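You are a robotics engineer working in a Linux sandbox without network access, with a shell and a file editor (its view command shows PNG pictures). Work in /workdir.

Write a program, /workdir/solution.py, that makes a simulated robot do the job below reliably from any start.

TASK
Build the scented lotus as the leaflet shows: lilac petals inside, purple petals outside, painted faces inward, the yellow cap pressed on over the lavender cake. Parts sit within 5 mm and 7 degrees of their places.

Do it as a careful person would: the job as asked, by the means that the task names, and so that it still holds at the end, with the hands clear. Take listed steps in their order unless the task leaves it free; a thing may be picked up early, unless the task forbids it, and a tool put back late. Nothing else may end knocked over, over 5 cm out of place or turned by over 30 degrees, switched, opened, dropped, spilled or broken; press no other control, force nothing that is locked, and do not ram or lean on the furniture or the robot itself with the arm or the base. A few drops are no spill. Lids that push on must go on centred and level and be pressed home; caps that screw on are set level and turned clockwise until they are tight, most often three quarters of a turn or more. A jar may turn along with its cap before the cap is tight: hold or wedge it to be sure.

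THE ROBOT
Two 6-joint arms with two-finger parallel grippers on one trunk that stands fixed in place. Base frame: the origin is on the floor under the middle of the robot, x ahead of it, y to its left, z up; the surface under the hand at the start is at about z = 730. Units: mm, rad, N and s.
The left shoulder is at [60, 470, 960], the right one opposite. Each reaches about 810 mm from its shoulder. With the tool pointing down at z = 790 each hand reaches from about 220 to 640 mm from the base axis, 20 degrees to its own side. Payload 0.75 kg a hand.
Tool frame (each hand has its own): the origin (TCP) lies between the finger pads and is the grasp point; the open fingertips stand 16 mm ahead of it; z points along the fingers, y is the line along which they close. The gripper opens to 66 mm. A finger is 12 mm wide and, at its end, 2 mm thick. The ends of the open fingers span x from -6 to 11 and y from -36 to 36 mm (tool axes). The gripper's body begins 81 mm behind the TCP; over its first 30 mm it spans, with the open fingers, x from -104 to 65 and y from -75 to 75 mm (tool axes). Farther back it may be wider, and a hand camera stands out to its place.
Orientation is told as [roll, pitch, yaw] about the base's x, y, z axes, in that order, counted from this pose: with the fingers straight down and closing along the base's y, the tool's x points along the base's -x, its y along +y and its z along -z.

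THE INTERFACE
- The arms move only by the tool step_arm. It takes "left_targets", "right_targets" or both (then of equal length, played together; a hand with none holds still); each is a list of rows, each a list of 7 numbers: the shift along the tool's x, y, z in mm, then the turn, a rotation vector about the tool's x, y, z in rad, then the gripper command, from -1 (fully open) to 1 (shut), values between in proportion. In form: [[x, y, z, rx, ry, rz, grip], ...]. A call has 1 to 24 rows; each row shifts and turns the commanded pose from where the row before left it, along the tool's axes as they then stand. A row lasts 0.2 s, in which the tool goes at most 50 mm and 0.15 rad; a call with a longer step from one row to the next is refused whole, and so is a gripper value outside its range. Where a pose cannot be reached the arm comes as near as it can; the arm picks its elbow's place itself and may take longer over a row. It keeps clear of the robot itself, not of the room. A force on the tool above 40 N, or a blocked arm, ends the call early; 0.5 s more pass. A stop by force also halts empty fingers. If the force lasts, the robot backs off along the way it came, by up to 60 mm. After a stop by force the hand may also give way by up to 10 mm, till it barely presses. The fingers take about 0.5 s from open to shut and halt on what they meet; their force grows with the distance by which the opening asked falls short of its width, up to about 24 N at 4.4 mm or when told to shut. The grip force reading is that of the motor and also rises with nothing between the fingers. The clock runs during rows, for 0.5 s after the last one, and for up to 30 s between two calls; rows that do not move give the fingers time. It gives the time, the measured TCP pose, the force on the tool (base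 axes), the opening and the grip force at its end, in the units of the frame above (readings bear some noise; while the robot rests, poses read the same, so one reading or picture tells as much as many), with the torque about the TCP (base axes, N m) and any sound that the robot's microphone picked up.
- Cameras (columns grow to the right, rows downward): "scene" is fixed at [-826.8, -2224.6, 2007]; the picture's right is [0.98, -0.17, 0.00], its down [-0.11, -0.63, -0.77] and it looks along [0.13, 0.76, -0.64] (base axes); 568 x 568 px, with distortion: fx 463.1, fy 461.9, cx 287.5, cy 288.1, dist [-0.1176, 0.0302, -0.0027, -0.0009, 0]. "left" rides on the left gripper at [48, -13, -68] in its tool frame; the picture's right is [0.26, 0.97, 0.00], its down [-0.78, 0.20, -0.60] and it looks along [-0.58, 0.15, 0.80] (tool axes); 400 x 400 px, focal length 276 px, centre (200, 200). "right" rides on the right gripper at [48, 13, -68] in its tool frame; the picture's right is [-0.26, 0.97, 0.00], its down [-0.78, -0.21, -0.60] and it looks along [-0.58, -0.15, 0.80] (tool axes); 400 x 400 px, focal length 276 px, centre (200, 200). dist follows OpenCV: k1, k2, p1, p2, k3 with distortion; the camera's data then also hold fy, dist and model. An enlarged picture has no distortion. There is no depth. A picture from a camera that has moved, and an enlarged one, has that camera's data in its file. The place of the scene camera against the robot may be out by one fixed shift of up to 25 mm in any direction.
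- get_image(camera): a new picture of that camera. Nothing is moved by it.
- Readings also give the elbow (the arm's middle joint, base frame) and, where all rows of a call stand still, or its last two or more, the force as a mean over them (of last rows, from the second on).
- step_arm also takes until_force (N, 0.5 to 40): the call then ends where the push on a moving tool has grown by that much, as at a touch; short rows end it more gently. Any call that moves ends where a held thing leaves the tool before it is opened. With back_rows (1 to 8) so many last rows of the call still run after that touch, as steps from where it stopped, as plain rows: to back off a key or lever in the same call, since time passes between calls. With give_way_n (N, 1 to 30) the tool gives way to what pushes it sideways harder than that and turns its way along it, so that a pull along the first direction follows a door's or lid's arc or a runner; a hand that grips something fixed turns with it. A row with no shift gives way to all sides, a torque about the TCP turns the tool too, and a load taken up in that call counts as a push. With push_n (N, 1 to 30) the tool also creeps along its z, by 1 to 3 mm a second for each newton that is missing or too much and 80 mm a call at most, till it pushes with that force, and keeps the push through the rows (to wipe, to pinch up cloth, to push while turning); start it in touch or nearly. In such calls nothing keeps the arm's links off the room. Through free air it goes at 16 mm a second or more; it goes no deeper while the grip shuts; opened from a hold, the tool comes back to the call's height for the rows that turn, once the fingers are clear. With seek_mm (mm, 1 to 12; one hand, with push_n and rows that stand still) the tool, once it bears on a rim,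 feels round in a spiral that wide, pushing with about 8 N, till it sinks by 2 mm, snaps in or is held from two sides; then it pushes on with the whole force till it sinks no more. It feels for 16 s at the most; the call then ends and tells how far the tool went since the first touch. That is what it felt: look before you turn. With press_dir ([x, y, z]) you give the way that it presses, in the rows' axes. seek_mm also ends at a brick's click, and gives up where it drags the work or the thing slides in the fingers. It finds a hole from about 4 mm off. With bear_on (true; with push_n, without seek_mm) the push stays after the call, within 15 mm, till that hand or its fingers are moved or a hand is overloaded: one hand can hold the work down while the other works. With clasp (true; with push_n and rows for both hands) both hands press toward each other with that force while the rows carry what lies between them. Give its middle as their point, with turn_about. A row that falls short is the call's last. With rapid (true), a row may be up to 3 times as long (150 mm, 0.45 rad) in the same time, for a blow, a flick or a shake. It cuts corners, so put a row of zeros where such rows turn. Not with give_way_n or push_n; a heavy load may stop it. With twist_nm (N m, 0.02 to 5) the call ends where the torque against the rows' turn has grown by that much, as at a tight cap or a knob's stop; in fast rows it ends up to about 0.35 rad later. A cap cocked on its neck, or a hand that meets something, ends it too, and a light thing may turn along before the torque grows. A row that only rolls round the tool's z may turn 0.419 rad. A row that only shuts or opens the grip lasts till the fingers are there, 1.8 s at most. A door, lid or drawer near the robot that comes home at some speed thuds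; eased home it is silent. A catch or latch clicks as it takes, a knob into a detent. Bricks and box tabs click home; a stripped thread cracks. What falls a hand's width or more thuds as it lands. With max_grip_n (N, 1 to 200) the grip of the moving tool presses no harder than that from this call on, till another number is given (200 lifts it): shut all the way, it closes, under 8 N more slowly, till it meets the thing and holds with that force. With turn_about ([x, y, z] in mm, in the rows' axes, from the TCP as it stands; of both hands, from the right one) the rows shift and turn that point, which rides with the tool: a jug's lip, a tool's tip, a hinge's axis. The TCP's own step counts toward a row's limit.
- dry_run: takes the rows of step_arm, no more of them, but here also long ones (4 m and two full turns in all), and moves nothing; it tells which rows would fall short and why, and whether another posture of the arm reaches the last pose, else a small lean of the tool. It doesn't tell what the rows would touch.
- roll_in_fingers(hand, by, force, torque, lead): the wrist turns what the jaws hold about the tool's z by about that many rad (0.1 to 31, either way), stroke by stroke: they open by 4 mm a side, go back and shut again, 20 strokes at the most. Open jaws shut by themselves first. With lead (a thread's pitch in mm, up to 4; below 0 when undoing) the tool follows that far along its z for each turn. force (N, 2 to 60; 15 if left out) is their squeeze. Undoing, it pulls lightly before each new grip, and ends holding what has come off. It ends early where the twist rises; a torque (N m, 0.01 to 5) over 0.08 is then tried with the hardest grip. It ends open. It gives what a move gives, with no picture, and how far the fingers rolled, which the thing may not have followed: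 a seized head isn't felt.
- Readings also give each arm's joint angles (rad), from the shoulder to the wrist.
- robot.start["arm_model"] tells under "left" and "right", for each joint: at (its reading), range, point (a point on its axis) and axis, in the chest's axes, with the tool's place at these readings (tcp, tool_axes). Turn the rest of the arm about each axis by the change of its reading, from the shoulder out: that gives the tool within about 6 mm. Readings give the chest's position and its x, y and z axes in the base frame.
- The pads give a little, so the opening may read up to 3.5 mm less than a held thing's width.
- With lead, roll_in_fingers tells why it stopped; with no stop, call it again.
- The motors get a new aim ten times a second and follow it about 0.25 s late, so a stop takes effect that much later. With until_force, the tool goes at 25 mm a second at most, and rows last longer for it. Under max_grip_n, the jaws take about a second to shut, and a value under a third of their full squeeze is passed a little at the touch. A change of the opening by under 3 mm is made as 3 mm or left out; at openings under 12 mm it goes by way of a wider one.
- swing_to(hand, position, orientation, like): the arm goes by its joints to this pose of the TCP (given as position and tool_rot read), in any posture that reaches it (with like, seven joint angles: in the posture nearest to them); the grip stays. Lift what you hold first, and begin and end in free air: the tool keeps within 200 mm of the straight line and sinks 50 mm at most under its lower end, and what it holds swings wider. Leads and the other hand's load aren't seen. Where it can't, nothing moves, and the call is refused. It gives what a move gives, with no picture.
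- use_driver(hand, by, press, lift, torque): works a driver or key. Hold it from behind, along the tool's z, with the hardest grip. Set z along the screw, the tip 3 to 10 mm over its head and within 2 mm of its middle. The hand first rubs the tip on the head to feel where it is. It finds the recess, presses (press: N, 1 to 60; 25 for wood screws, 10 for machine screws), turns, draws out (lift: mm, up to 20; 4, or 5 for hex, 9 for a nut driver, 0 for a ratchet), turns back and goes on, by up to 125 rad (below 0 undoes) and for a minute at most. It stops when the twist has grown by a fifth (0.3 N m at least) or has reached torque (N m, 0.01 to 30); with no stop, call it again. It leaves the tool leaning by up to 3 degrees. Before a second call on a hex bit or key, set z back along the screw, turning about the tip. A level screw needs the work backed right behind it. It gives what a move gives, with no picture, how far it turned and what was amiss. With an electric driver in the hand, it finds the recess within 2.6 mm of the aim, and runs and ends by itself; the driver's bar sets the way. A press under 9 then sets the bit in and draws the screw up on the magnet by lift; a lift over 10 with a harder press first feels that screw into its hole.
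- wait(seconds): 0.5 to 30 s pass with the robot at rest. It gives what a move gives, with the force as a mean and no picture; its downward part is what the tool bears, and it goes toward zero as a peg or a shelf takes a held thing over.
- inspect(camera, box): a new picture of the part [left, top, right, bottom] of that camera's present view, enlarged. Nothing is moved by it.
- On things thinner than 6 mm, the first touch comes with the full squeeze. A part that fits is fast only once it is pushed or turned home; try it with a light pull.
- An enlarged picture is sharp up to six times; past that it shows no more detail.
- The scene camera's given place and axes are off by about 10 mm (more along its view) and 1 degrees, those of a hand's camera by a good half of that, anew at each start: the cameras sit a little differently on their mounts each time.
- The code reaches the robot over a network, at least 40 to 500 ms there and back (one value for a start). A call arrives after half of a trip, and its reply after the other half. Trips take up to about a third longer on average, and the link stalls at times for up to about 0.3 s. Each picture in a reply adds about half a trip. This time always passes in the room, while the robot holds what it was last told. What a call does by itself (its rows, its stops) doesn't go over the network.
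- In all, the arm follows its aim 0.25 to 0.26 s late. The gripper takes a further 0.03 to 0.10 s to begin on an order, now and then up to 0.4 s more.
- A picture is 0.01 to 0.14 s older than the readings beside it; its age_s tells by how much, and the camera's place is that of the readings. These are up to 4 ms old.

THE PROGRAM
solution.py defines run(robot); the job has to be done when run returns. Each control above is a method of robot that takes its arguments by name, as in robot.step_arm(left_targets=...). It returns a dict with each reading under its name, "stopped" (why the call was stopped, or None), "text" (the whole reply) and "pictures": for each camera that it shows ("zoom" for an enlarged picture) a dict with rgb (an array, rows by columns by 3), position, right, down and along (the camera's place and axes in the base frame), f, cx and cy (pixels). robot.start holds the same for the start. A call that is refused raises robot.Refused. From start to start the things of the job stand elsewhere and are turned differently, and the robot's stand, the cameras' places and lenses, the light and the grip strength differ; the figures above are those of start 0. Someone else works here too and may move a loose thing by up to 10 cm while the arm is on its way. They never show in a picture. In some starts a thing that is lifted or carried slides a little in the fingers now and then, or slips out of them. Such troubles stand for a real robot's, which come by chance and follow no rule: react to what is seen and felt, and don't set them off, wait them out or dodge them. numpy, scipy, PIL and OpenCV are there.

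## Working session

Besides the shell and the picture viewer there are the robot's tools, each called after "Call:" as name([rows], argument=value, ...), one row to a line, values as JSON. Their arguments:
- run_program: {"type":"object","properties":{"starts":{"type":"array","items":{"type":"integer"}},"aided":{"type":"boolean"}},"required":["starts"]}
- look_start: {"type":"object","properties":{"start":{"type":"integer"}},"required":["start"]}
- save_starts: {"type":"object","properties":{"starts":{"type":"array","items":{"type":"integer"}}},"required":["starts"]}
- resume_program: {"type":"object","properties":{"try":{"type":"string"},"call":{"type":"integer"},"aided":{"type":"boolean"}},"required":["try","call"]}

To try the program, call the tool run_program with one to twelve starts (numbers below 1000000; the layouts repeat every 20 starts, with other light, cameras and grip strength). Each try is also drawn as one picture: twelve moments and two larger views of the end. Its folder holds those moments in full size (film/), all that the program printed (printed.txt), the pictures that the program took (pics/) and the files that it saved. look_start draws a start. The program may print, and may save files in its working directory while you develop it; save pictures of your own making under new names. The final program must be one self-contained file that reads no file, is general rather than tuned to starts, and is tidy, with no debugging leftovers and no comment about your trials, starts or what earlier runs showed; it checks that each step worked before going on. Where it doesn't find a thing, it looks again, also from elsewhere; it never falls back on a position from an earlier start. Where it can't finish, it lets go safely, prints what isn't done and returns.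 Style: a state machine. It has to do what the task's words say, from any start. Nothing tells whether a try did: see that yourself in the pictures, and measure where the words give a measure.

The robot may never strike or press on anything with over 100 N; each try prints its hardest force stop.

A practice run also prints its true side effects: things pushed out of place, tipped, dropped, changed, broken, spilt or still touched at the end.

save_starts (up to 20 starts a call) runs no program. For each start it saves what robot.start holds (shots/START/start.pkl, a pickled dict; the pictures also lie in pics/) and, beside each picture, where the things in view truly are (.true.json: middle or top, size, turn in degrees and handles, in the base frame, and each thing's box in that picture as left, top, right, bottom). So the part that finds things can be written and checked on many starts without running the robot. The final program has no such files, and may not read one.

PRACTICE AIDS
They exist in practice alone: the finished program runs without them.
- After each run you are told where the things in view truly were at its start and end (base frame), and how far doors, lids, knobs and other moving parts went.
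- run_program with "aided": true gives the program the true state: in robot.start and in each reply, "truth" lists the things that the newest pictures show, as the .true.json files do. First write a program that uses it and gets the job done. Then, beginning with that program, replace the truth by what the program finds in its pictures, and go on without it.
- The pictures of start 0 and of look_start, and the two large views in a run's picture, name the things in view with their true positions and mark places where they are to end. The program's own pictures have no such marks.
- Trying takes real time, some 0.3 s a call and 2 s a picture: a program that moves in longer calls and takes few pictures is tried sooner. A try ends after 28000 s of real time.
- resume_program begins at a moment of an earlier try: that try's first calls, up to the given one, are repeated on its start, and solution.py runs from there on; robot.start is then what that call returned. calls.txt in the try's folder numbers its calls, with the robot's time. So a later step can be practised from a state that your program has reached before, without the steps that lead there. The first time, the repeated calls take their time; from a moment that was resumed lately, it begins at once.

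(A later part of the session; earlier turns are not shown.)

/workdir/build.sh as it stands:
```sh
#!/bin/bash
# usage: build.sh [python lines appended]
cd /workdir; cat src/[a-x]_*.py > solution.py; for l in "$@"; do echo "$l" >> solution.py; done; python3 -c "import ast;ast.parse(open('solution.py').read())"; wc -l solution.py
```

```bash
cd /workdir && cat src/j_job.py | tail -n +520; cat src/x_dbg.py; cat tmp/res.py
```

```text
            cost, self.goal = min(costs, key=lambda entry: entry[0], default=(np.inf, self.goal))
            if cost == np.inf:
                raise Setback(f"no socket can take the {part.model.name}")
            return self.carry
        tool = lifted(tool, apply(place, part.model.points)[:, 2].min() - apply(tool, arm.load)[:, 2].min())
        arm.go(arm.joints_for(lifted(tool, 30)))
        arm.slide(tool, 4)
        self.goal = Goal(tool @ self.held)
        return self.release

    def release(self):
        arm, part, goal = self.arm, self.part, self.goal
        arm.relax()
        arm.set_opening(min(arm.opening + self.handling.let_go, self.grasp.opening))
        arm.load = self.held = None
        part.place, part.seat = (goal.seat, None) if goal.base is None else (None, goal.seat)
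        way_out = 90 * goal.target[:3, 2] if self.grasp.by_faces else 40 * Z if self.is_round else -50 * arm.pose[:3, 2]
        arm.slide(shift(*way_out) @ arm.pose, 10, PAD)
        return self.choose

    # ----- checking

    def check(self):
        """Looks at a part in its seat from the side; one that twice does not seem home is taken anew."""
        cell, part, model = self.cell, self.part, self.part.model
        pose, again = cell.pose(part), self.count(self.check) % 2 == 0
        points = apply(pose, model.points[model.points[:, 2] > self.handling.travel])
        for arm in self.arm, self.arm.other:
            distances, normal = ((220, 280), None) if self.is_round else ((280, 340), pose[:3, 0])
            sides = arm.vantages(points, cell.screen([part]), (50, 40, 62), distances, normal)
            if self.engage(arm).face(points.mean(0), sides[3 * again:]) is not None:
                break
        views = [arm.look(), arm.zoom(np.vstack([points, pose[:3, 3]]))]
        fit, error = sight_seated(cell, views, part, sight_base(cell, views))
        part.fitted = fit.match > 0.5 and is_home(model, error)
        if again and not part.fitted:
            if fit.match > 0.5:
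                part.seat = part.seat @ error
            else:
                self.lose(part, pose[:3, 3])
            raise Setback(f"the {model.name} does not sit home")
        return self.choose

    def review(self):
        """Looks at the whole flower from both sides; what does not plainly sit home is checked closely."""
        cell, doubtful, sightings = self.cell, self.cell.parts[2:], []
        outline = np.vstack([apply(cell.pose(part), part.model.points) for part in cell.parts])
        for skip, arm in product((1, 2), cell.arms.values()):
            sides = arm.vantages(outline, cell.screen(cell.parts), (58, 48), (400, 350))
            if (doubtful or len(sightings) < 2) and self.engage(arm).face(outline.mean(0), sides[skip:]) is not None:
                views = [arm.look(), arm.zoom(outline)]
                base = sight_base(cell, views)
                for part in list(doubtful):
                    fit, error = sight_seated(cell, views, part, base)
                    if fit.match > 0.55 and fit.count > 60 and is_home(part.model, error):
                        doubtful.remove(part)
                sightings.append((views[1], inverse(base) @ views[1].pose))
        for view, on_base in sightings:
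            view.pose = cell.base @ on_base
        leans = [(part, sight_lean(cell, [view for view, _ in sightings], part)) for part in cell.parts if part.model not in SEATS]
        self.askew = [(part, lean) for part, lean in leans if abs(lean) * (part.model.length / 2 - 10) > 1.8]
        for part in doubtful:
            part.fitted = False
        self.reviewed = True
        return self.choose

    def straighten(self):
        """Takes a petal that leans to one side by its tip and sets it straight."""
        self.part, lean = self.askew.pop()
        self.reviewed = bool(self.askew)
        self.grasp = grasp = plan_by_tip(self.cell, self.part)
        if grasp is None:
            raise Setback(f"no arm can get at the leaning {self.part.model.name}")
        arm, seat = self.engage(grasp.arm, grasp.opening), self.cell.pose(self.part)
        tool = seat @ about(10 * Z, lean * X) @ grasp.grip
        log("tip", arm.hand, lean * 57, grasp.cost, tool[:3, 2])
        arm.go(arm.joints_for(tool @ shift(0, 0, -60)))
        arm.slide(tool, 10)
        arm.settle(tool, PAD, (2.5, 1.5, 2.5))
        arm.shut(self.handling.squeeze)
        if not self.holding():
            raise Setback(f"the {self.part.model.name} is not between the fingers")
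        straight = seat @ shift(0, 0, -0.5) @ about(10 * Z, -lean * X) @ inverse(seat) @ arm.pose
        arm.slide(straight, 3)
        arm.settle(straight, PAD, (1, 3, 1), 2)
        log("straight", gap(straight, arm.pose) * [1, 1, 1, 57, 57, 57], arm.opening)
        arm.set_opening(grasp.opening)
        arm.slide(arm.pose @ shift(0, 0, -60), 10, PAD)
        return self.choose

    # ----- setbacks and the end

    def recover(self):
        """Backs the acting arm out, after sorting out whether it still holds its part."""
        arm, part = self.arm, self.part
        if self.held is not None and not self.holding():
            at = (self.grasp.arm.pose @ self.held)[:3, 3]
            self.grasp.arm.load = self.held = None
            if self.goal.base is not None and np.linalg.norm(at - self.goal.target[:3, 3]) < self.handling.travel:
                part.seat = self.goal.seat
            elif np.linalg.norm(at - self.origin[0][:3, 3]) < 18:
                part.place, part.holder, part.seat = self.origin[2]
            else:
                self.lose(part, at)
        if arm is not None:
            arm.anchor()
            way_out = -70 * arm.pose[:3, 2]
            if arm.load is not None:
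                way_out = 30 * ((arm.pose @ self.held)[:3, 2] if self.grasp.by_faces else Z)
            elif arm.opening < WIDE_OPEN - 3:
                arm.set_opening(min(arm.opening + 12, WIDE_OPEN))
            if arm.room()(arm.q) < 50:
                arm.follow(arm.line(arm.pose, shift(*way_out) @ arm.pose, 8, PAD) or [arm.q])
        return self.choose

    def give_up(self):
        """Puts down what is in the hand before the job is broken off."""
        self.trouble = "broken off"
        return self.stop if self.held is None else self.put_away

    def stop(self):
        cell = self.cell
        undone = [f"a {part.model.name} is not built in" for part in cell.parts if not part.fitted]
        undone += [f"a {part.model.name} leans to one side" for part, _ in self.askew]
        for arm in cell.arms.values():
            try:
                if arm.load is not None:
                    arm.lay_down()
                self.rest(arm)
            except Setback as setback:
                print(f"The {arm.hand} arm is not clear: {setback}")
        print("Not done: " + "; ".join(undone) if undone else "The lotus is built.")


def run(robot):
    Job(robot).run()
import pickle as _pk, time as _tm
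class Recorder:
    def __init__(s,r): s.r=r; s.start=r.start; s.Refused=r.Refused; s.log=[('start',{},s.strip(r.start))]
    def strip(s,x):
        x=dict(x)
        if 'pictures' in x: x['pictures']={k:{a:b for a,b in v.items() if a!='rgb'} for k,v in x['pictures'].items()}
        return x
    def __getattr__(s,n):
        def f(**k):
            try: x=getattr(s.r,n)(**k)
            except s.Refused as e: s.log.append((n,k,{'refused':str(e)})); raise
            s.log.append((n,k,s.strip(x))); return x
        return f
np.set_printoptions(precision=1,suppress=True,linewidth=200)
LINES=[]; SNAP={}; G={}
def _f(x):
    if isinstance(x,(float,np.floating)): return f'{x:.2f}'
    if isinstance(x,tuple): return '('+' '.join(map(_f,x))+')'
    return str(x)
def log(*a):
    rec,job=G['rec'],G['job']; n=len(rec.log)-1
    if a[0]=='STATE':
        keep={k:v for k,v in job.__dict__.items() if k not in('shots','calibrate')}; r=job.cell.robot; rd=job.cell.reading; job.cell.robot=None; job.cell.reading=rec.strip(rd)
        SNAP[n,a[1]]=_pk.dumps(_plain(keep)); job.cell.robot=r; job.cell.reading=rd
        a=('==',a[1],job.part.model.name if job.part else '',f"t={job.cell.reading['time']:.0f}")
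    LINES.append(f'{n} '+' '.join(map(_f,a)))
_MODELS={m.name:m for m in (CUP,CAKE,CAP,LILAC,PURPLE)}; _MODELS.update(Base=BASE,Holder=HOLDER)
def _plain(x,memo=None):
    memo={} if memo is None else memo
    if isinstance(x,(Petal,Round)): return ('@model',x.name)
    if x is BASE or x is HOLDER: return ('@model',type(x).__name__)
    if isinstance(x,Counter): return x
    if isinstance(x,dict): return {_plain(k,memo):_plain(v,memo) for k,v in x.items()}
    if isinstance(x,(list,tuple)): return type(x)(_plain(v,memo) for v in x)
    if type(x).__name__ in ('Cell','Arm','Rig','Part','Grasp','Stroke','Goal'):
        if id(x) in memo: return ('@ref',memo[id(x)])
        k=memo[id(x)]=len(memo); return ('@obj',type(x).__name__,k,_plain(x.__dict__,memo))
    return x
def _alive(x,memo):
    if isinstance(x,tuple) and x and isinstance(x[0],str):
        if x[0]=='@model': return _MODELS[x[1]]
        if x[0]=='@ref': return memo[x[1]]
        if x[0]=='@obj':
            o=memo[x[2]]=object.__new__(globals()[x[1]]); o.__dict__.update(_alive(x[3],memo)); return o
    if isinstance(x,Counter): return x
    if isinstance(x,dict): return {_alive(k,memo):_alive(v,memo) for k,v in x.items()}
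    if isinstance(x,(list,tuple)): return type(x)(_alive(v,memo) for v in x)
    return x
PULL=False; RESUME=None
MOVES=[]
_follow=Arm.follow
def _logged(a,path,*x,**k):
    q0,c0,s0=a.q,a.command,a.strain; _follow(a,path,*x,**k)
    MOVES.append(dict(n=len(G['rec'].log)-1,hand=a.hand,q0=q0,c0=c0,s0=s0,path=np.array(path),c1=a.command,q1=a.q,s1=a.strain,state=list(SNAP)[-1][1],trim=a.trim.copy(),load=a.load is not None))
Arm.follow=_logged
def run(robot):
    rec=Recorder(robot); job=Job(rec); G.update(rec=rec,job=job)
    try:
        if RESUME:
            import base64,zlib
            job.__dict__.update(_alive(_pk.loads(zlib.decompress(base64.b64decode(RESUME[1]))),{})); job.cell.robot=rec; job.shots=[]
            job.calibrate=getattr(job,RESUME[0])
        job.run()
    except Exception:
        import traceback; traceback.print_exc(); LINES.append(traceback.format_exc())
    finally:
        _pk.dump(rec.log,open('log.pkl','wb')); _pk.dump(MOVES,open('moves.pkl','wb')); _pk.dump(SNAP,open('snap.pkl','wb')); open('trace.txt','w').write('\n'.join(LINES)+'\n')
        print('last:',LINES[-1][-200:],'built',len(job.cell.built()))
import sys,pickle,zlib,base64,subprocess
run,n,state=sys.argv[1],int(sys.argv[2]),sys.argv[3]
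S=pickle.load(open(f'/workdir/runs/{run}/snap.pkl','rb'))
subprocess.run(['/workdir/build.sh',*[open(f).read() for f in sys.argv[4:]]])
open('/workdir/solution.py','a').write(f"RESUME=({state!r},{base64.b64encode(zlib.compress(S[n,state]))!r})\n")
```

```bash
cd /workdir && cat src/h_plan.py src/i_sense.py
```

```text
# ---------------------------------------------------------------- planning

LEAST_ROOM = 3.0


@dataclass(frozen=True)
class Handling:
    """How a kind of part is gripped and fitted. Heights count from the part's underside."""
    hold: float        # height of the finger pads on the part
    width: float       # its width there
    opening: float     # opening of the fingers on the way to it
    squeeze: float     # grip force
    travel: float      # how far it goes in after it meets its mouth
    push: float        # force that seats it
    let_go: float      # how far the fingers open to let it go


HANDLING = {
    CUP: Handling(18.5, 42.0, 60, 15, 10.6, 4, 7),
    CAKE: Handling(26.0, 30.0, 48, 4, 20.0, 0, 13),
    CAP: Handling(13.0, 47.0, 66, 20, 6.0, 28, 11),
    LILAC: Handling(LILAC.length - 75, 4.0, 34, 200, 20.0, 8, 11),
    PURPLE: Handling(PURPLE.length - 75, 4.0, 34, 200, 20.0, 8, 11),
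}
SEATS = {CUP: shift(0, 0, 24), CAKE: shift(0, 0, 30), CAP: shift(0, 0, 44)}


PETAL_SEATS = [socket @ shift(0, 0, -HANDLING[LILAC].travel) for socket in BASE.sockets]
WIDE_OPEN = 66.0


def proper_seats(model):
    return [SEATS[model]] if model in SEATS else PETAL_SEATS[model is PURPLE::2]


@dataclass
class Grasp:
    """A way for an arm to hold a part, with the turns that leave the part looking the same when taken and when put."""
    arm: Arm
    grip: np.ndarray   # the tool's pose on the part
    width: float
    opening: float
    by_faces: bool = False
    take: np.ndarray = None
    put: np.ndarray = None
    cost: float = 0.0


@dataclass
class Goal:
    """Where a part is to go: a seat on the base, or with no base a place on the open board."""
    seat: np.ndarray
    base: np.ndarray = None

    @property
    def target(self):
        return self.seat if self.base is None else self.base @ self.seat


def grip_pose(height, yaw, lean):
    """The tool pointing down at a point on a part's axis, leaned about the line along which the fingers close."""
    return shift(0, 0, height) @ turn(Z, yaw) @ DOWN @ turn(Y, lean) @ shift(*-PAD)


def upright(pose):
    """The pose with its z axis set plumb, about a point 10 mm up the axis."""
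    return about(apply(pose, 10 * Z), swing(pose[:3, 2], Z)) @ pose


def awkwardness(q):
    return 0.2 * abs(q[3]) + 0.05 * abs(q[5]) + 2 * max(0, 0.8 - q[2]) + 2 * max(0, 0.7 - q[4]) + \
        3 * np.maximum(0, 0.15 - np.minimum(q - JOINT_MIN, JOINT_MAX - q)).sum()


def posture_cost(room, postures, ample=25.0, margin=0.0):
    """How awkward and how tight these joint angles are; infinite if any of them cannot be had."""
    if any(q is None or np.minimum(q - JOINT_MIN, JOINT_MAX - q).min() < margin for q in postures):
        return np.inf
    free = min(room(q) for q in postures)
    return np.inf if free < LEAST_ROOM else max(map(awkwardness, postures)) + 4 * max(0, 1 - free / ample) ** 2


def symmetries(model):
    """The turns after which a part looks the same."""
    spins = [turn(Z, rad(a)) for a in range(0, 360, 10 if model in SEATS else 360)]
    return spins + [about(model.middle, np.pi * Y) @ spin for spin in spins if model is CAKE]


def best_turn(arm, room, turns, pose, grip, ample):
    """The cheapest of a part's turns at which the arm can come down on it, with reach to spare for a tilt: (cost, turn)."""
    options = [(np.inf, None)]
    for spin in turns:
        tool = pose @ spin @ grip
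        low = arm.joints_for(tool) if tool[2, 2] < -0.5 and abs(tool[2, 1]) < 0.6 else None
        if low is not None:
            postures = [low, arm.joints_for(lifted(tool, 32)), arm.joints_for(tool @ shift(0, 0, -45))]
            cost = posture_cost(room, postures, ample, 0.04)
            cost += sum(arm.joints_for(tool @ about(PAD, tilt * Y)) is None for tilt in (-0.09, -0.06, -0.03, 0.03, 0.06, 0.09))
            options.append((cost + 1.5 * np.arccos(min(-tool[2, 2], 1)) ** 2 + 6 * tool[2, 1] ** 2, spin))
    return min(options, key=lambda option: option[0])


def side_grips(model, seating):
    """Grips across a part's width. Some can seat it; others serve to lay it down in a better way."""
    if model not in SEATS:
        leans = (50, 56, 62) if seating else (56, 70, 90, 110, 124)
        return [grip_pose(model.waist, yaw, rad(lean)) for yaw in (0, np.pi) for lean in (leans if seating else np.r_[leans, np.negative(leans)])]
    leans = (10, 20, 28, 36, 44, 52) if seating else (20, 36, 44, 52, 70, 90, 110, 120, 128, 136, 144)
    return [grip_pose(HANDLING[model].hold if seating else model.length / 2, 0, lean) for lean in rad(np.r_[0, leans, np.negative(leans)])]


def side_takes(cell, part, source, seating):
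    """Ways to take a part across its width, best first."""
    model, takes, turns = part.model, [], symmetries(part.model)
    width, widest = (HANDLING[model].width, HANDLING[model].opening) if model in SEATS else (2 * model.half_width(model.waist), WIDE_OPEN)
    for arm, opening in product(cell.arms.values(), (widest, width + 8)):
        room = arm.room([part], opening, alone=True)
        for grip in side_grips(model, seating):
            cost, spin = best_turn(arm, room, turns, source, grip, 25)
            if cost < np.inf:
                takes.append(Grasp(arm, grip, width, opening, take=spin, cost=cost + 1.5 * (opening < widest)))
    return sorted(takes, key=lambda g: g.cost)


def best_put(cell, part, takes, goal):
    """The best of these grasps for putting the part at the goal, or None."""
    best, nest = None, [part, "disc", *(other for other in cell.built() if other.model in SEATS)]
    turns = [spin for spin in symmetries(part.model) if spin[2, 2] > 0]
    for take in takes:
        if best and take.cost > best.cost:
            break
        room = take.arm.room([part] if goal.base is None else nest, take.width + 4, alone=True)
        cost, spin = best_turn(take.arm, room, turns, goal.target, take.grip, 25 if goal.base is None else 8)
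        if take.cost + cost < (best.cost if best else np.inf):
            best = replace(take, put=spin, cost=take.cost + cost)
    return best


def free_spots(cell, part):
    """Places on the board, between the holders, with the most room round them."""
    hull = cv2.convexHull(np.float32([pose[:2, 3] for pose in [cell.base, *cell.holders]]))
    spots = floor_grid(cell.base[:3, 3], (200, 400), 20.0).reshape(-1, 3)
    spots = spots[[cv2.pointPolygonTest(hull, tuple(spot[:2]), True) > -10 for spot in spots]]
    rooms = np.linalg.norm(spots[:, None, :2] - cell.obstacles([part])[:, :2], axis=2).min(1)
    return spots[peaks(spots, rooms, 45, 70, 6)]


def resting_poses(cell, part):
    """Poses in which a part can be left on the open board: upright first, then lying."""
    model, spots = part.model, free_spots(cell, part)
    height, rolls = (model.radius, [0]) if model in SEATS else (model.HALF_THICK, [0, np.pi])
    lying = [shift(*spot + height * Z) @ turn(Z, rad(a)) @ turn(Y, np.pi / 2) @ turn(Z, roll) @ shift(*-model.middle)
             for spot in spots for a in range(0, 360, 45) for roll in rolls]
    points = cell.obstacles([part])
    lying = [pose for pose in lying if np.linalg.norm(apply(pose, model.points)[:, None] - points, axis=2).min() > 20]
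    return [shift(*spot) for spot in spots if model in SEATS] + lying


def plan_across(cell, part, source, goals):
    """A grasp across the part that takes it to one of the goals, else to a place from which one does: (grasp, goal)."""
    def onward(pose):
        takes = side_takes(cell, part, pose, True)
        plans = [(best_put(cell, part, takes, goal), goal) for goal in goals]
        return min((plan for plan in plans if plan[0]), key=lambda plan: plan[0].cost, default=None)

    direct = onward(source)
    takes = [] if direct else side_takes(cell, part, source, False)
    for rest in resting_poses(cell, part) if takes else ():
        if np.linalg.norm(apply(rest, part.model.middle) - apply(source, part.model.middle)) < 25 and abs(rest[:3, 2] @ source[:3, 2]) > 0.95:
            continue
        grasp = best_put(cell, part, takes, Goal(rest))
        if grasp and onward(rest):
            return grasp, Goal(rest)
    return direct


def plan_by_faces(cell, part, goals):
    """The best way to draw a standing petal out by its faces and slide it into one of the goals: (grasp, goal)."""
    handling, plans = HANDLING[part.model], []
    source = cell.pose(part) if part.holder is None else upright(part.place)
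    for arm in cell.arms.values():
        at_source, at_target = (arm.room([part], opening, alone=True) for opening in (handling.opening, 12))
        for yaw, lean in product(rad(np.array([90, -90])), rad(np.array([0, -6, -12, 5]))):
            grip = grip_pose(handling.hold, yaw, lean)
            q = arm.joints_near(source @ grip, apply(source, 10 * Z))
            tilt = np.inf if q is None else np.linalg.norm(gap(source @ grip, cell.rig.tool(arm.hand, q))[3:])
            for goal in goals if tilt < rad(8) else ():
                cost = posture_cost(at_source, [q]) + 10 * tilt + 3 * abs(lean + 0.1)
                cost += posture_cost(at_target, [arm.joints_for(goal.target @ shift(0, 0, z) @ grip) for z in (0, 30, 85)])
                if cost < np.inf:
                    plans.append((Grasp(arm, grip, handling.width, handling.opening, True, cost=cost), goal))
    return min(plans, key=lambda plan: plan[0].cost, default=None)


def plan_by_tip(cell, part):
    """The best way to take a seated petal by its faces near the tip, from above or from the side, or None."""
    handling, grasps = HANDLING[part.model], []
    for arm in cell.arms.values():
        room = arm.room([part], handling.opening, alone=True)
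        for yaw, lean in product(rad(np.array([90, -90])), rad(np.arange(-90, 91, 10))):
            grip = grip_pose(part.model.length - 35, yaw, lean)
            tools = [cell.pose(part) @ grip @ shift(x, 0, -z) for x, z in ((-10, 0), (10, 0), (0, -10), (0, 30), (0, 60))]
            cost = posture_cost(room, [arm.joints_for(tool) for tool in tools], margin=0.06) + abs(lean)
            grasps += [Grasp(arm, grip, handling.width, handling.opening, True, cost=cost)] * int(cost < np.inf)
    return min(grasps, key=lambda grasp: grasp.cost, default=None)


def parking_goals(cell, part):
    """The empty outer sockets, either way round."""
    others = [other for other in cell.riders() if other is not part]
    return [Goal(seat @ turn(Z, way), cell.base) for seat in proper_seats(PURPLE) if not cell.is_taken(seat, others) for way in (0, np.pi)]


@dataclass
class Stroke:
    """A move of the base by an arm that holds one of the empty outer sockets: its legs are lists of base poses."""
    arm: Arm
    grip: np.ndarray
    legs: list
    cost: float


SOCKET_OPENING = 46.0
BASE_DRAG = 7.0
BASE_PRESS = 7.0   # pressed down, the sliding base shakes its petals less


def base_legs(start, socket, centre, angle, axle):
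    """Turns the base like a trailer, which asks little twist of the fingers: pull, swing about the axle, push back."""
    first = direction(heading(start[:, 0]) + rad(36) * socket)
    last = rotation(Z * angle) @ first
    ways = np.array([first, last])
    wanted = centre - axle * last - (start[:3, 3] - axle * first)
    pull, push = np.clip(np.linalg.solve(ways @ ways.T + 0.01 * np.eye(2), ways @ wanted), -75, 75)
    pulled = shift(*pull * first) @ start
    swung = [about(pulled[:3, 3] - axle * first, Z * a) @ pulled for a in np.linspace(0, angle, 13)[1:]]

    def straight(pose, way):
        return [shift(*share * way) @ pose for share in np.linspace(0, 1, 7)[1:]]
    return [straight(start, pull * first), swung[:6], swung[6:], straight(swung[-1], push * last)]


def base_strokes(cell, sockets, centre, angle, axle):
    """Ways to turn the base by the angle, or by a part of it, and leave its middle at the centre; best first."""
    strokes = []
    for share in (1, 0.6, 0.35):
        for arm, socket in product(cell.arms.values(), sockets):
            sweeping = arm.room([*cell.riders(), "disc", *range(10)], SOCKET_OPENING, alone=True)
            gripping = arm.room([socket], SOCKET_OPENING, alone=True)
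            legs = base_legs(cell.base, socket, centre, np.clip(angle, -rad(85), rad(85)) * share, axle)
            miss = np.linalg.norm(legs[-1][-1][:3, 3] - centre)
            for yaw, lean in product((0, np.pi), rad(np.array([-30, -20, -10, 0, 10, 20]))):
                grip = BASE.sockets[socket] @ shift(0, 0, -11) @ turn(Y, lean) @ grip_pose(0, yaw, 0)
                cost = posture_cost(gripping, [arm.joints_for(cell.base @ grip @ shift(0, 0, -z)) for z in (0, 25, 50)], margin=0.06)
                if cost < np.inf:
                    tools = [pose @ grip for leg in legs for pose in leg[1::2]]
                    cost += posture_cost(sweeping, [arm.joints_for(tool) for tool in [*tools, tools[-1] @ shift(0, 0, -45)]], margin=0.06)
                if cost < np.inf:
                    strokes.append(Stroke(arm, grip, legs, cost + abs(lean) + miss / 10))
        if strokes:
            break
    return sorted(strokes, key=lambda s: s.cost)


# ------------------------------------------------------------------ seeing

def spread_about(pivot, pose, axes, sizes):
    """Covariance of a pose that may shift along, and turn about, the given axes through a pivot."""
    carry = np.block([[axes, -skew(pose[:3, 3] - pivot) @ axes], [np.zeros((3, 3)), axes]])
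    return carry @ np.diag(np.square(sizes)) @ carry.T


def level_pose(pose, level):
    return shift(pose[0, 3], pose[1, 3], level) @ turn(Z, heading(pose[:, 0]))


def base_spread(view, pose, loose):
    return about_eye(view, pose, 2.5, 0.008) + np.diag([loose ** 2, loose ** 2, 0, 0, 0, (loose / 80) ** 2])


def same_way(pose, before):
    """Of the five poses in which the base looks the same, the one turned least from the one before."""
    return pose @ turn(Z, rad(72) * round(wrap(heading(before[:, 0]) - heading(pose[:, 0])) / rad(72)))


def fit_base(cell, views, bodies=(), loose=5):
    """The fit of the base near its known pose; the parts and the given bodies may hide some of it."""
    hidden = cell.screen(extra=bodies)
    fit = Fit(views[:1], BASE, cell.base, base_spread(views[0], cell.base, loose), [loose, 0.7 * loose, 4, 3, 2, 1.5, 1], hidden, 1.5)
    fit = Fit(views, BASE, fit.pose, base_spread(views[0], fit.pose, 2), [1, 0.7, 0.5, 0.35], hidden, 1.5)
    log("base", fit.match, fit.count, gap(cell.base, fit.pose) * [1, 1, 1, 57, 57, 57])
    return fit


def sight_base(cell, views, bodies=(), loose=5):
    """The base's pose as this camera sees it; the cell's record of it is brought up to date."""
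    fit = fit_base(cell, views, bodies, loose)
    cell.base_lost = fit.match < 0.5
    if cell.base_lost:
        raise Setback("the base is not where it was")
    cell.base = level_pose(fit.pose, cell.rig.level)
    return fit.pose


def evidence(fit):
    return (fit.match - 0.4) * np.sqrt(fit.count)


def sight_held(arm, views, model, held, hidden, edge_on=()):
    """The pose of the held part in the tool frame, or None if it does not show.

    The fingers keep a petal in their plane, so only edge-on views may tell how it stands out of it."""
    tool, flat = arm.pose, isinstance(model, Petal)
    sizes = [3, 0.6, 3, 0.02, 0.05, 0.02] if flat else [2, 0.4, 2.5, 0.02, 0.05, 0.02]

    def refine(pictures, guess, scales, sizes):
        return Fit(pictures, model, guess, spread_about(apply(tool, PAD), guess, tool[:3, :3], sizes), scales, hidden, 4)

    def attempt(across, along, twist):
        guess, loose = tool @ shift(across, 0, along) @ about(PAD, twist * Y) @ held, [4, 0.05, 4, 0.001, 0.06, 0.001] if edge_on else sizes
        return refine(views, refine(views[:1], guess, [3, 2, 1.5, 1, 0.7], loose).pose, [1, 0.7, 0.5], loose)

    best = attempt(0, 0, 0)
    move = gap(held, inverse(tool) @ best.pose)
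    log("held", best.match, best.count, move * [1, 1, 1, 57, 57, 57])
    if best.match < 0.7 or np.linalg.norm(move[:3]) > 5 or np.linalg.norm(move[3:]) > 0.06:
        slips = product((0, -8, 8), (0, 10, -10, 20), (0, -0.15, 0.15, -0.35, 0.35)) if flat else \
            product((0, -5, 5), (0, 6), (0, -0.2, 0.2, -0.4, 0.4, -0.65, 0.65))
        best = max((attempt(*slip) for slip in slips), key=evidence)
        log("held again", best.match, best.count, gap(held, inverse(tool) @ best.pose) * [1, 1, 1, 57, 57, 57])
    final = refine([*views, *edge_on], best.pose, [1.5, 1, 0.7, 0.5, 0.3][0 if edge_on else 2:], sizes)
    log("held final", final.match, final.count, gap(inverse(tool) @ best.pose, inverse(tool) @ final.pose) * [1, 1, 1, 57, 57, 57])
    return inverse(tool) @ final.pose if best.match > 0.4 else None


def squared(model, pose):
    """A round part's pose, made plumb or level where it nearly is."""
    axis = pose[:3, 2]
    ideal = max((Z, -Z, unit(axis * [1, 1, 0])), key=lambda way: way @ axis)
    return about(apply(pose, model.middle), swing(axis, ideal)) @ pose if ideal @ axis > np.cos(rad(8)) else pose


def overlap(view, mask, model, pose):
    """How well a round part's outline and the patch of its colour agree, from 0 to 1."""
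    body = np.zeros(mask.shape, np.float32)
    cv2.fillConvexPoly(body, cv2.convexHull(view.project(apply(pose, model.skin[..., :3].reshape(-1, 3))).round().astype(np.int32)), 1)
    return (body * mask * view.free).sum() / ((np.maximum(body, mask) * view.free).sum() + 1)


def sight_posture(cell, views, part, middle):
    """The fit of a round part that stands or lies in any way near a point."""
    model, hidden, fits = part.model, cell.screen([part]), []
    masks = [colour_mask(view, model) for view in views]
    rings = ((90, 1), (65, 6), (33, 9), (0, 12), (-40, 8), (-89, 1))
    for axis in (direction(2 * np.pi * k / count, rad(elevation)) for elevation, count in rings for k in range(count)):
        guess = frame(rotation(swing(Z, axis)), middle - axis * model.length / 2)
        fit = Fit(views, model, guess, spread_about(middle, guess, np.eye(3), [6] * 3 + [0.15] * 3), [4, 3, 2, 1.5, 1, 0.7], hidden, 4)
        fit.shape = np.mean([overlap(view, mask, model, fit.pose) for view, mask in zip(views, masks)])
        fits.append(fit)
    fits.sort(key=lambda fit: -fit.match - fit.shape * (model is not CUP))
    log("posture", *[(f.match, f.shape, f.count, f.pose[:3, 2]) for f in fits[:6]])
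    return fits[0]


def sight_loose(cell, views, part):
    """The fit of a loose round part near its known pose."""
    middle, tilt = apply(part.place, part.model.middle), 0.015 if part.place[2, 2] > 0.999 else 0.05
    spread = spread_about(middle, part.place, np.eye(3), [5, 5, 2.5, tilt, tilt, tilt])
    fit = Fit(views[:1], part.model, part.place, spread, [3, 2.5, 2, 1.5, 1, 0.7], cell.screen([part]), 3)
    return Fit(views, part.model, fit.pose, spread, [1, 0.7, 0.5], cell.screen([part]), 3)


def sight_stand(cell, views, part):
    """The best fit of a petal together with its holder, and the petal's seat in it."""
    holder, hidden = cell.holders[part.holder], cell.screen([part])
    back = turn(Z, np.pi * (holder[:3, 0] @ part.place[:3, 0] < 0))
    options = [(Fit(views, stand, holder @ back @ shift(x, y, 0), [6, 6, 2, 0.012, 0.012, 0.08], [3, 2, 1.5, 1], hidden, 3), stand.seat)
               for stand in (Stand(part.model, lean) for lean in (-0.1, -0.05, 0, 0.05, 0.1))
               for x, y in product((0, -7, 7, -14, 14), (0, -9, 9))]
    return max(options, key=lambda option: evidence(option[0]))


def looks_empty(view, seat, hidden):
    """Whether the picture shows the green of the base where a petal in this seat would leave its socket."""
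    sight = unit(apply(inverse(seat), view.eye))
    points = apply(seat, np.array(list(product([2 * np.sign(sight[0])], (-6, -3, 0, 3, 6), (21, 23, 25)))))
    points = points[view.shows(points) & ~hidden(points, view.eye)]
    return abs(sight[0]) > 0.35 and len(points) > 5 and sample(greenness(view), view.project(points)).mean() > 0.5


def sight_seated(cell, views, part, base):
    """The best fit of a part at, above or beside its seat, and its pose against the seat."""
    seat, hidden, fits = base @ part.seat, cell.screen([part], [(BASE, base)]), []
    offsets = [(0, 0, rise) for rise in np.arange(0, HANDLING[part.model].travel + 2, 4.0)]
    if part.model not in SEATS and looks_empty(views[-1], seat, hidden):
        offsets = product((-9, 9), (-5, 0, 5), (-6, 0))
    for offset in offsets:
        guess = seat @ shift(*offset)
        spread = spread_about(apply(guess, 10 * Z), guess, seat[:3, :3], [0.7, 0.7, 3, 0.05, 0.05, 0.03])
        fit = Fit(views[:1], part.model, guess, spread, [3, 2, 1.5, 1], hidden, 3)
        fits.append(Fit(views, part.model, fit.pose, spread, [1, 0.7, 0.5], hidden, 3))
    best = max(fits, key=lambda fit: fit.match)
    log("seated", part.model.name, best.match, best.count, gap(np.eye(4), inverse(seat) @ best.pose) * [1, 1, 1, 57, 57, 57])
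    return best, inverse(seat) @ best.pose


def sight_lean(cell, views, part):
    """The angle by which a seated petal leans to one side; the views must have been registered on the base."""
    seat, pivot = cell.pose(part), 10 * Z
    spread = spread_about(apply(seat, pivot), seat, seat[:3, :3], [0.3, 0.3, 1, 0.04, 0.02, 0.02])
    fit = Fit(views, part.model, seat @ about(pivot, 0.055 * Y), spread, [3, 2, 1.5, 1, 0.7, 0.5], cell.screen([part], [(BASE, cell.base)]), 3)
    middle = apply(inverse(seat) @ fit.pose, part.model.middle) - pivot
    log("lean", part.model.name, round(heading(seat[:, 0]) * 57.3), fit.match, fit.count, middle)
    return np.arctan2(-middle[1], middle[2]) if fit.match > 0.55 else 0.0


def is_home(model, error, slack=1.0):
    """Whether a part that stands so against its seat sits home."""
    return np.hypot(*error[:2, 3]) < 3.5 * slack and error[2, 3] < (2 if model is CAP else 3.6) * slack and error[2, 2] > np.cos(rad(5.5) * slack)


def petal_agreement(cell, view, base):
    """How well the petals built in would cover petal colour in the picture if the base stood so, in coarse steps."""
    points = [apply(base @ part.seat, part.model.points) for part in cell.riders() if part.model not in SEATS]
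    return round(6 * mask_share([view], [colour_mask(view, LILAC)], np.vstack(points)[None])[0]) if points else 0


def showing(views, model, pose):
    return [view for view in views if view.shows(apply(pose, model.points)).mean() > 0.6]


def find_petals(cell, views, grid):
    """Models and poses of the petals that stand in holders, the surest first."""
    found = []
    for model, pose, score in petal_candidates(views, grid):
        seen = showing(views, model, pose)
        fit = Fit(seen, model, pose, [8, 8, 2, 0.06, 0.06, 0.3], [5, 4, 3, 2, 1.5, 1], contrast=3)
        if fit.match > 0.48 and np.linalg.norm((fit.pose - cell.base)[:2, 3]) > BASE.RADIUS + 20:
            painted = sum(mask_share([view], [colour_mask(view, model)], apply(fit.pose, model.points)[None])[0] *
                          unit(fit.pose[:3, 3] - view.eye) for view in seen)
            found.append((score + 2 * fit.match, model, fit.pose @ turn(Z, np.pi * (painted @ fit.pose[:3, 0] < 0))))
    found.sort(key=lambda f: -f[0])
    chosen = []
    for _, model, pose in found:
        if all(np.linalg.norm((pose - other)[:2, 3]) > 30 for _, other in chosen):
            chosen.append((model, pose))
    return chosen
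```

```bash
cd /workdir && python3 tmp/res.py 029_start166 677 review && ls runs | tail -20
```

```text
2414 solution.py
026_start148
026_start149
026_start151
026_start154
026_start155
026_start156
027_start151
028_start151
029_start157
029_start158
029_start159
029_start162
029_start165
029_start166
029_start171
029_start174
030_start159
031_start159
032_start159
033_start159
```

Call:
resume_program(try="029_start166", call=677)

```text
start 166: the program ran to its end; ended at 1674 s after 74 calls; force stops 0; side effects: none; picture: runs/034_start166/film.png
truly, at the start (base frame, mm): scent cup middle [518.0, 260.0, 752.0], turned -35.0 degrees; lavender cake middle [654.0, 215.0, 754.0], turned -48.0 degrees; lilac petal middle [408.0, 255.0, 810.0], turned -90.0 degrees; lilac petal middle [468.0, 292.0, 810.0], turned -90.0 degrees; lilac petal middle [528.0, 329.0, 810.0], turned -90.0 degrees; lilac petal middle [588.0, 366.0, 810.0], turned -90.0 degrees; lilac petal middle [648.0, 403.0, 810.0], turned -90.0 degrees; purple petal middle [401.0, -195.0, 825.0], turned -90.0 degrees; purple petal middle [461.0, -232.0, 825.0], turned -90.0 degrees; purple petal middle [521.0, -269.0, 825.0], turned -90.0 degrees; purple petal middle [581.0, -306.0, 825.0], turned -90.0 degrees; purple petal middle [641.0, -343.0, 825.0], turned -90.0 degrees; grey craft board middle [530.0, 30.0, 744.0], turned -90.0 degrees; lotus base middle [565.0, 30.0, 764.0], turned -90.0 degrees
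truly, at the end (base frame, mm): scent cup middle [569.0, 25.0, 776.0], turned 148.0 degrees; lilac petal middle [524.0, 57.0, 833.0], turned 54.0 degrees; lilac petal middle [524.0, -7.0, 833.0], turned 126.0 degrees; lilac petal middle [586.0, -27.0, 833.0], turned -162.0 degrees; lilac petal middle [623.0, 25.0, 833.0], turned -90.0 degrees; lilac petal middle [586.0, 77.0, 833.0], turned -18.0 degrees; purple petal middle [455.0, 25.0, 835.0], turned 90.0 degrees; purple petal middle [534.0, 133.0, 835.0], turned 18.0 degrees; purple petal middle [660.0, 92.0, 835.0], turned -54.0 degrees; purple petal middle [660.0, -42.0, 835.0], turned -126.0 degrees; purple petal middle [533.0, -83.0, 835.0], turned 162.0 degrees; flower heart cap middle [569.0, 25.0, 798.0], turned 23.0 degrees
The lotus is built.
last: 72 == stop lilac petal t=1665 built 13
```

```bash
cd /workdir && cat runs/034_start166/trace.txt | cut -c1-170 | grep -v seated | head -90
```

```text
0 == review purple petal t=1505
6 base 0.69 1170 [ 0.9 -0.2  3.1  0.1 -0.   0.2]
12 base 0.69 1166 [-0.2 -1.   0.8  0.1  0.3 -0.1]
19 base 0.68 1174 [ 0.9  3.2  1.6  0.   0.2 -0.2]
19 lean lilac petal -72 0.72 321 [ 2.5  0.3 56.1]
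19 lean lilac petal -144 0.70 261 [ 3.1 -0.7 56.6]
19 lean lilac petal 72 0.74 294 [ 2.6 -0.  56.5]
19 lean lilac petal 144 0.70 294 [ 3.   0.4 56.3]
19 lean lilac petal 0 0.68 304 [ 2.9  0.4 56.2]
19 lean purple petal 108 0.71 374 [ 3.7  4.7 72.2]
19 lean purple petal 180 0.64 391 [ 4.   0.5 71.2]
19 lean purple petal -108 0.71 370 [ 3.5  0.1 71.8]
19 lean purple petal 36 0.72 356 [ 4.1 -4.3 72.4]
19 lean purple petal -36 0.75 282 [ 4.3 -0.1 71.9]
19 == choose purple petal t=1548
19 == straighten purple petal t=1548
21 tip left 3.38 1.62 [ 0.4 -0.9 -0.3]
30 straight [-0.2  1.4 -0.4 -0.2  0.4  0. ] 2.90
32 == choose purple petal t=1577
32 == straighten purple petal t=1577
33 tip left -3.70 0.13 [ 0.2 -0.5 -0.8]
37 straight [-0.1 -0.6  0.6 -0.2 -0.2  0.1] 2.90
39 == choose purple petal t=1594
39 == review purple petal t=1594
44 base 0.69 1162 [-0.4 -2.   2.2  0.   0.1  0.1]
50 base 0.68 1180 [ 0.6 -1.1  2.4  0.3  0.2  0.1]
50 lean lilac petal -72 0.72 203 [ 2.5  0.  55.8]
50 lean lilac petal -144 0.77 139 [ 3.3 -1.9 56.8]
50 lean lilac petal 72 0.74 210 [ 3.1 -0.3 56.2]
50 lean lilac petal 144 0.70 210 [ 3.   0.4 56.3]
50 lean lilac petal 0 0.72 212 [ 2.6  0.4 56.5]
50 lean purple petal 108 0.74 235 [ 3.6  0.2 71.4]
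50 lean purple petal 180 0.64 271 [ 3.8  0.5 71.6]
50 lean purple petal -108 0.68 249 [ 3.5 -0.1 72. ]
50 lean purple petal 36 0.76 222 [ 4.7  0.4 71.9]
50 lean purple petal -36 0.76 144 [ 5.2 -0.1 72.1]
50 == choose purple petal t=1615
50 == straighten purple petal t=1615
54 tip left 1.95 3.24 [ 0.5 -0.3 -0.8]
59 straight [ 0.3  0.2  0.9  0.1 -0.1 -0. ] 2.90
61 == choose lilac petal t=1643
61 == review lilac petal t=1643
66 base 0.69 1156 [-0.9  2.6  1.9  0.2  0.1  0.1]
72 base 0.69 1152 [-0.5 -3.8  0.8 -0.   0.3 -0.1]
72 lean lilac petal -72 0.70 204 [ 2.7  0.3 55.4]
72 lean lilac petal -144 0.75 169 [ 3.1 -1.3 56.8]
72 lean lilac petal 72 0.76 209 [ 3.2 -0.4 55.8]
72 lean lilac petal 144 0.72 207 [ 3.   0.3 56. ]
72 lean lilac petal 0 0.70 211 [ 3.   0.4 56. ]
72 lean purple petal 108 0.75 234 [ 3.7  0.2 71.4]
72 lean purple petal 180 0.64 254 [ 4.8  0.9 72.3]
72 lean purple petal -108 0.66 270 [ 3.7  0.1 71.6]
72 lean purple petal 36 0.75 222 [ 5.   0.3 71.8]
72 lean purple petal -36 0.75 181 [ 4.6 -0.1 71.7]
72 == choose lilac petal t=1665
72 == stop lilac petal t=1665
```

```bash
cd /workdir && python3 tmp/res.py 029_start174 755 review
```

```text
2414 solution.py
```

Call:
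resume_program(try="029_start174", call=755)

```text
start 174: the program ran to its end; ended at 1780 s after 83 calls; force stops 0; side effects: none; picture: runs/035_start174/film.png
truly, at the start (base frame, mm): scent cup middle [525.0, 261.0, 752.0], turned 78.0 degrees; lavender cake middle [730.0, 375.0, 745.0], turned 96.0 degrees; lilac petal middle [408.0, 255.0, 810.0], turned -90.0 degrees; lilac petal middle [468.0, 292.0, 810.0], turned -90.0 degrees; lilac petal middle [528.0, 329.0, 810.0], turned -90.0 degrees; lilac petal middle [588.0, 366.0, 810.0], turned -90.0 degrees; lilac petal middle [648.0, 403.0, 810.0], turned -90.0 degrees; purple petal middle [401.0, -195.0, 825.0], turned -90.0 degrees; purple petal middle [461.0, -232.0, 825.0], turned -90.0 degrees; purple petal middle [521.0, -269.0, 825.0], turned -90.0 degrees; purple petal middle [581.0, -306.0, 825.0], turned -90.0 degrees; purple petal middle [641.0, -343.0, 825.0], turned -90.0 degrees; flower heart cap middle [589.0, -140.0, 754.0], turned -51.0 degrees; grey craft board middle [530.0, 30.0, 744.0], turned -90.0 degrees; lotus base middle [565.0, 30.0, 764.0], turned -90.0 degrees
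truly, at the end (base frame, mm): scent cup middle [570.0, 24.0, 776.0], turned -19.0 degrees; lilac petal middle [526.0, -8.0, 833.0], turned 126.0 degrees; lilac petal middle [587.0, -28.0, 833.0], turned -162.0 degrees; lilac petal middle [625.0, 23.0, 833.0], turned -90.0 degrees; lilac petal middle [587.0, 76.0, 833.0], turned -18.0 degrees; lilac petal middle [526.0, 57.0, 833.0], turned 54.0 degrees; purple petal middle [456.0, 24.0, 835.0], turned 90.0 degrees; purple petal middle [535.0, 132.0, 835.0], turned 18.0 degrees; purple petal middle [662.0, 91.0, 835.0], turned -54.0 degrees; purple petal middle [662.0, -43.0, 835.0], turned -126.0 degrees; purple petal middle [535.0, -84.0, 835.0], turned 162.0 degrees; flower heart cap middle [570.0, 24.0, 798.0], turned 24.0 degrees
Setback: no arm can get at the leaning purple petal None
The lotus is built.
last: 81 == stop purple petal t=1771 built 13
```

```bash
cd /workdir && cat runs/035_start174/trace.txt | cut -c1-170 | grep -v seated | head -90
```

```text
0 == review purple petal t=1598
6 base 0.64 1162 [ 1.3  0.3  2.4 -0.  -0.1 -0. ]
12 base 0.65 1186 [-0.7 -0.1  2.3  0.2  0.3  0.1]
19 base 0.66 1102 [ 3.3 -0.7  2.2 -0.4 -0.1 -0.3]
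19 lean lilac petal 144 0.72 294 [ 2.8  0.1 56.5]
19 lean lilac petal 0 0.66 306 [ 2.9 -0.3 56.4]
19 lean lilac petal -144 0.69 273 [ 3.1  0.1 56.5]
19 lean lilac petal -72 0.71 317 [ 2.8  0.4 56.3]
19 lean lilac petal 72 0.72 294 [ 2.5 -0.3 56.7]
19 lean purple petal -108 0.67 370 [ 3.7  0.1 71.9]
19 lean purple petal 108 0.70 377 [ 3.6  4.  71.9]
19 lean purple petal -180 0.63 339 [ 4.7  1.1 72.3]
19 lean purple petal -36 0.73 234 [ 4.7 -3.9 72.2]
19 lean purple petal 36 0.69 361 [ 4.  -2.8 72.5]
19 == choose purple petal t=1638
19 == straighten purple petal t=1638
21 tip left 2.19 1.66 [ 0.4 -0.9 -0.3]
27 straight [ 0.1 -0.2  1.  -0.1 -0.1 -0.1] 2.70
29 == choose purple petal t=1660
29 == straighten purple petal t=1660
29 SETBACK no arm can get at the leaning purple petal
29 == recover purple petal t=1660
32 == choose purple petal t=1665
32 == straighten purple petal t=1665
34 tip left -3.16 0.14 [ 0.2 -0.5 -0.8]
38 straight [-0.6  1.1 -0.8 -0.1 -0.1  0.2] 2.90
40 == choose purple petal t=1683
40 == review purple petal t=1683
45 base 0.65 1202 [-3.7 -0.6  2.4 -0.1  0.1 -0. ]
51 base 0.64 1142 [0.7 0.4 2.2 0.2 0.2 0.2]
51 lean lilac petal 144 0.73 207 [ 3. -0. 56.]
51 lean lilac petal 0 0.70 210 [ 2.5 -0.4 56.6]
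51 lean lilac petal -144 0.74 157 [ 3.4  0.2 56.9]
51 lean lilac petal -72 0.69 204 [ 2.7  0.1 55.6]
51 lean lilac petal 72 0.72 210 [ 2.7 -0.3 56.5]
51 lean purple petal -108 0.64 248 [ 3.7  0.  71.6]
51 lean purple petal 108 0.74 204 [ 3.9  0.3 71.5]
51 lean purple petal -180 0.61 279 [ 4.8  0.9 72.5]
51 lean purple petal -36 0.73 167 [ 5.7 -3.5 71.9]
51 lean purple petal 36 0.74 222 [ 4.7  0.  72. ]
51 == choose purple petal t=1702
51 == straighten purple petal t=1702
53 tip right 2.74 2.32 [ 0.5  0.8 -0.1]
59 straight [ 0.2 -0.8  0.1  0.  -0.1 -0.2] 2.70
61 == choose purple petal t=1726
61 == review purple petal t=1726
67 base 0.64 1168 [ 0.6 -0.1  2.8 -0.1 -0.1 -0.2]
74 base 0.64 1164 [-0.6 -0.5  1.4  0.1  0.3 -0.1]
81 base 0.66 1210 [ 2.7  1.6  3.7 -0.1 -0.  -0. ]
81 lean lilac petal 144 0.73 291 [ 2.9 -0.  56.2]
81 lean lilac petal 0 0.65 302 [ 2.9 -0.3 55.9]
81 lean lilac petal -144 0.71 270 [ 3.1 -0.1 56.4]
81 lean lilac petal -72 0.73 317 [ 2.8  0.4 56. ]
81 lean lilac petal 72 0.72 294 [ 2.7 -0.4 56.5]
81 lean purple petal -108 0.68 370 [ 3.7  0.2 71.6]
81 lean purple petal 108 0.70 368 [ 3.7  0.4 71.7]
81 lean purple petal -180 0.65 329 [ 5.4  0.6 72.7]
81 lean purple petal -36 0.71 242 [ 4.6  0.3 72. ]
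81 lean purple petal 36 0.69 356 [ 4.4 -0.  71.7]
81 == choose purple petal t=1771
81 == stop purple petal t=1771
```

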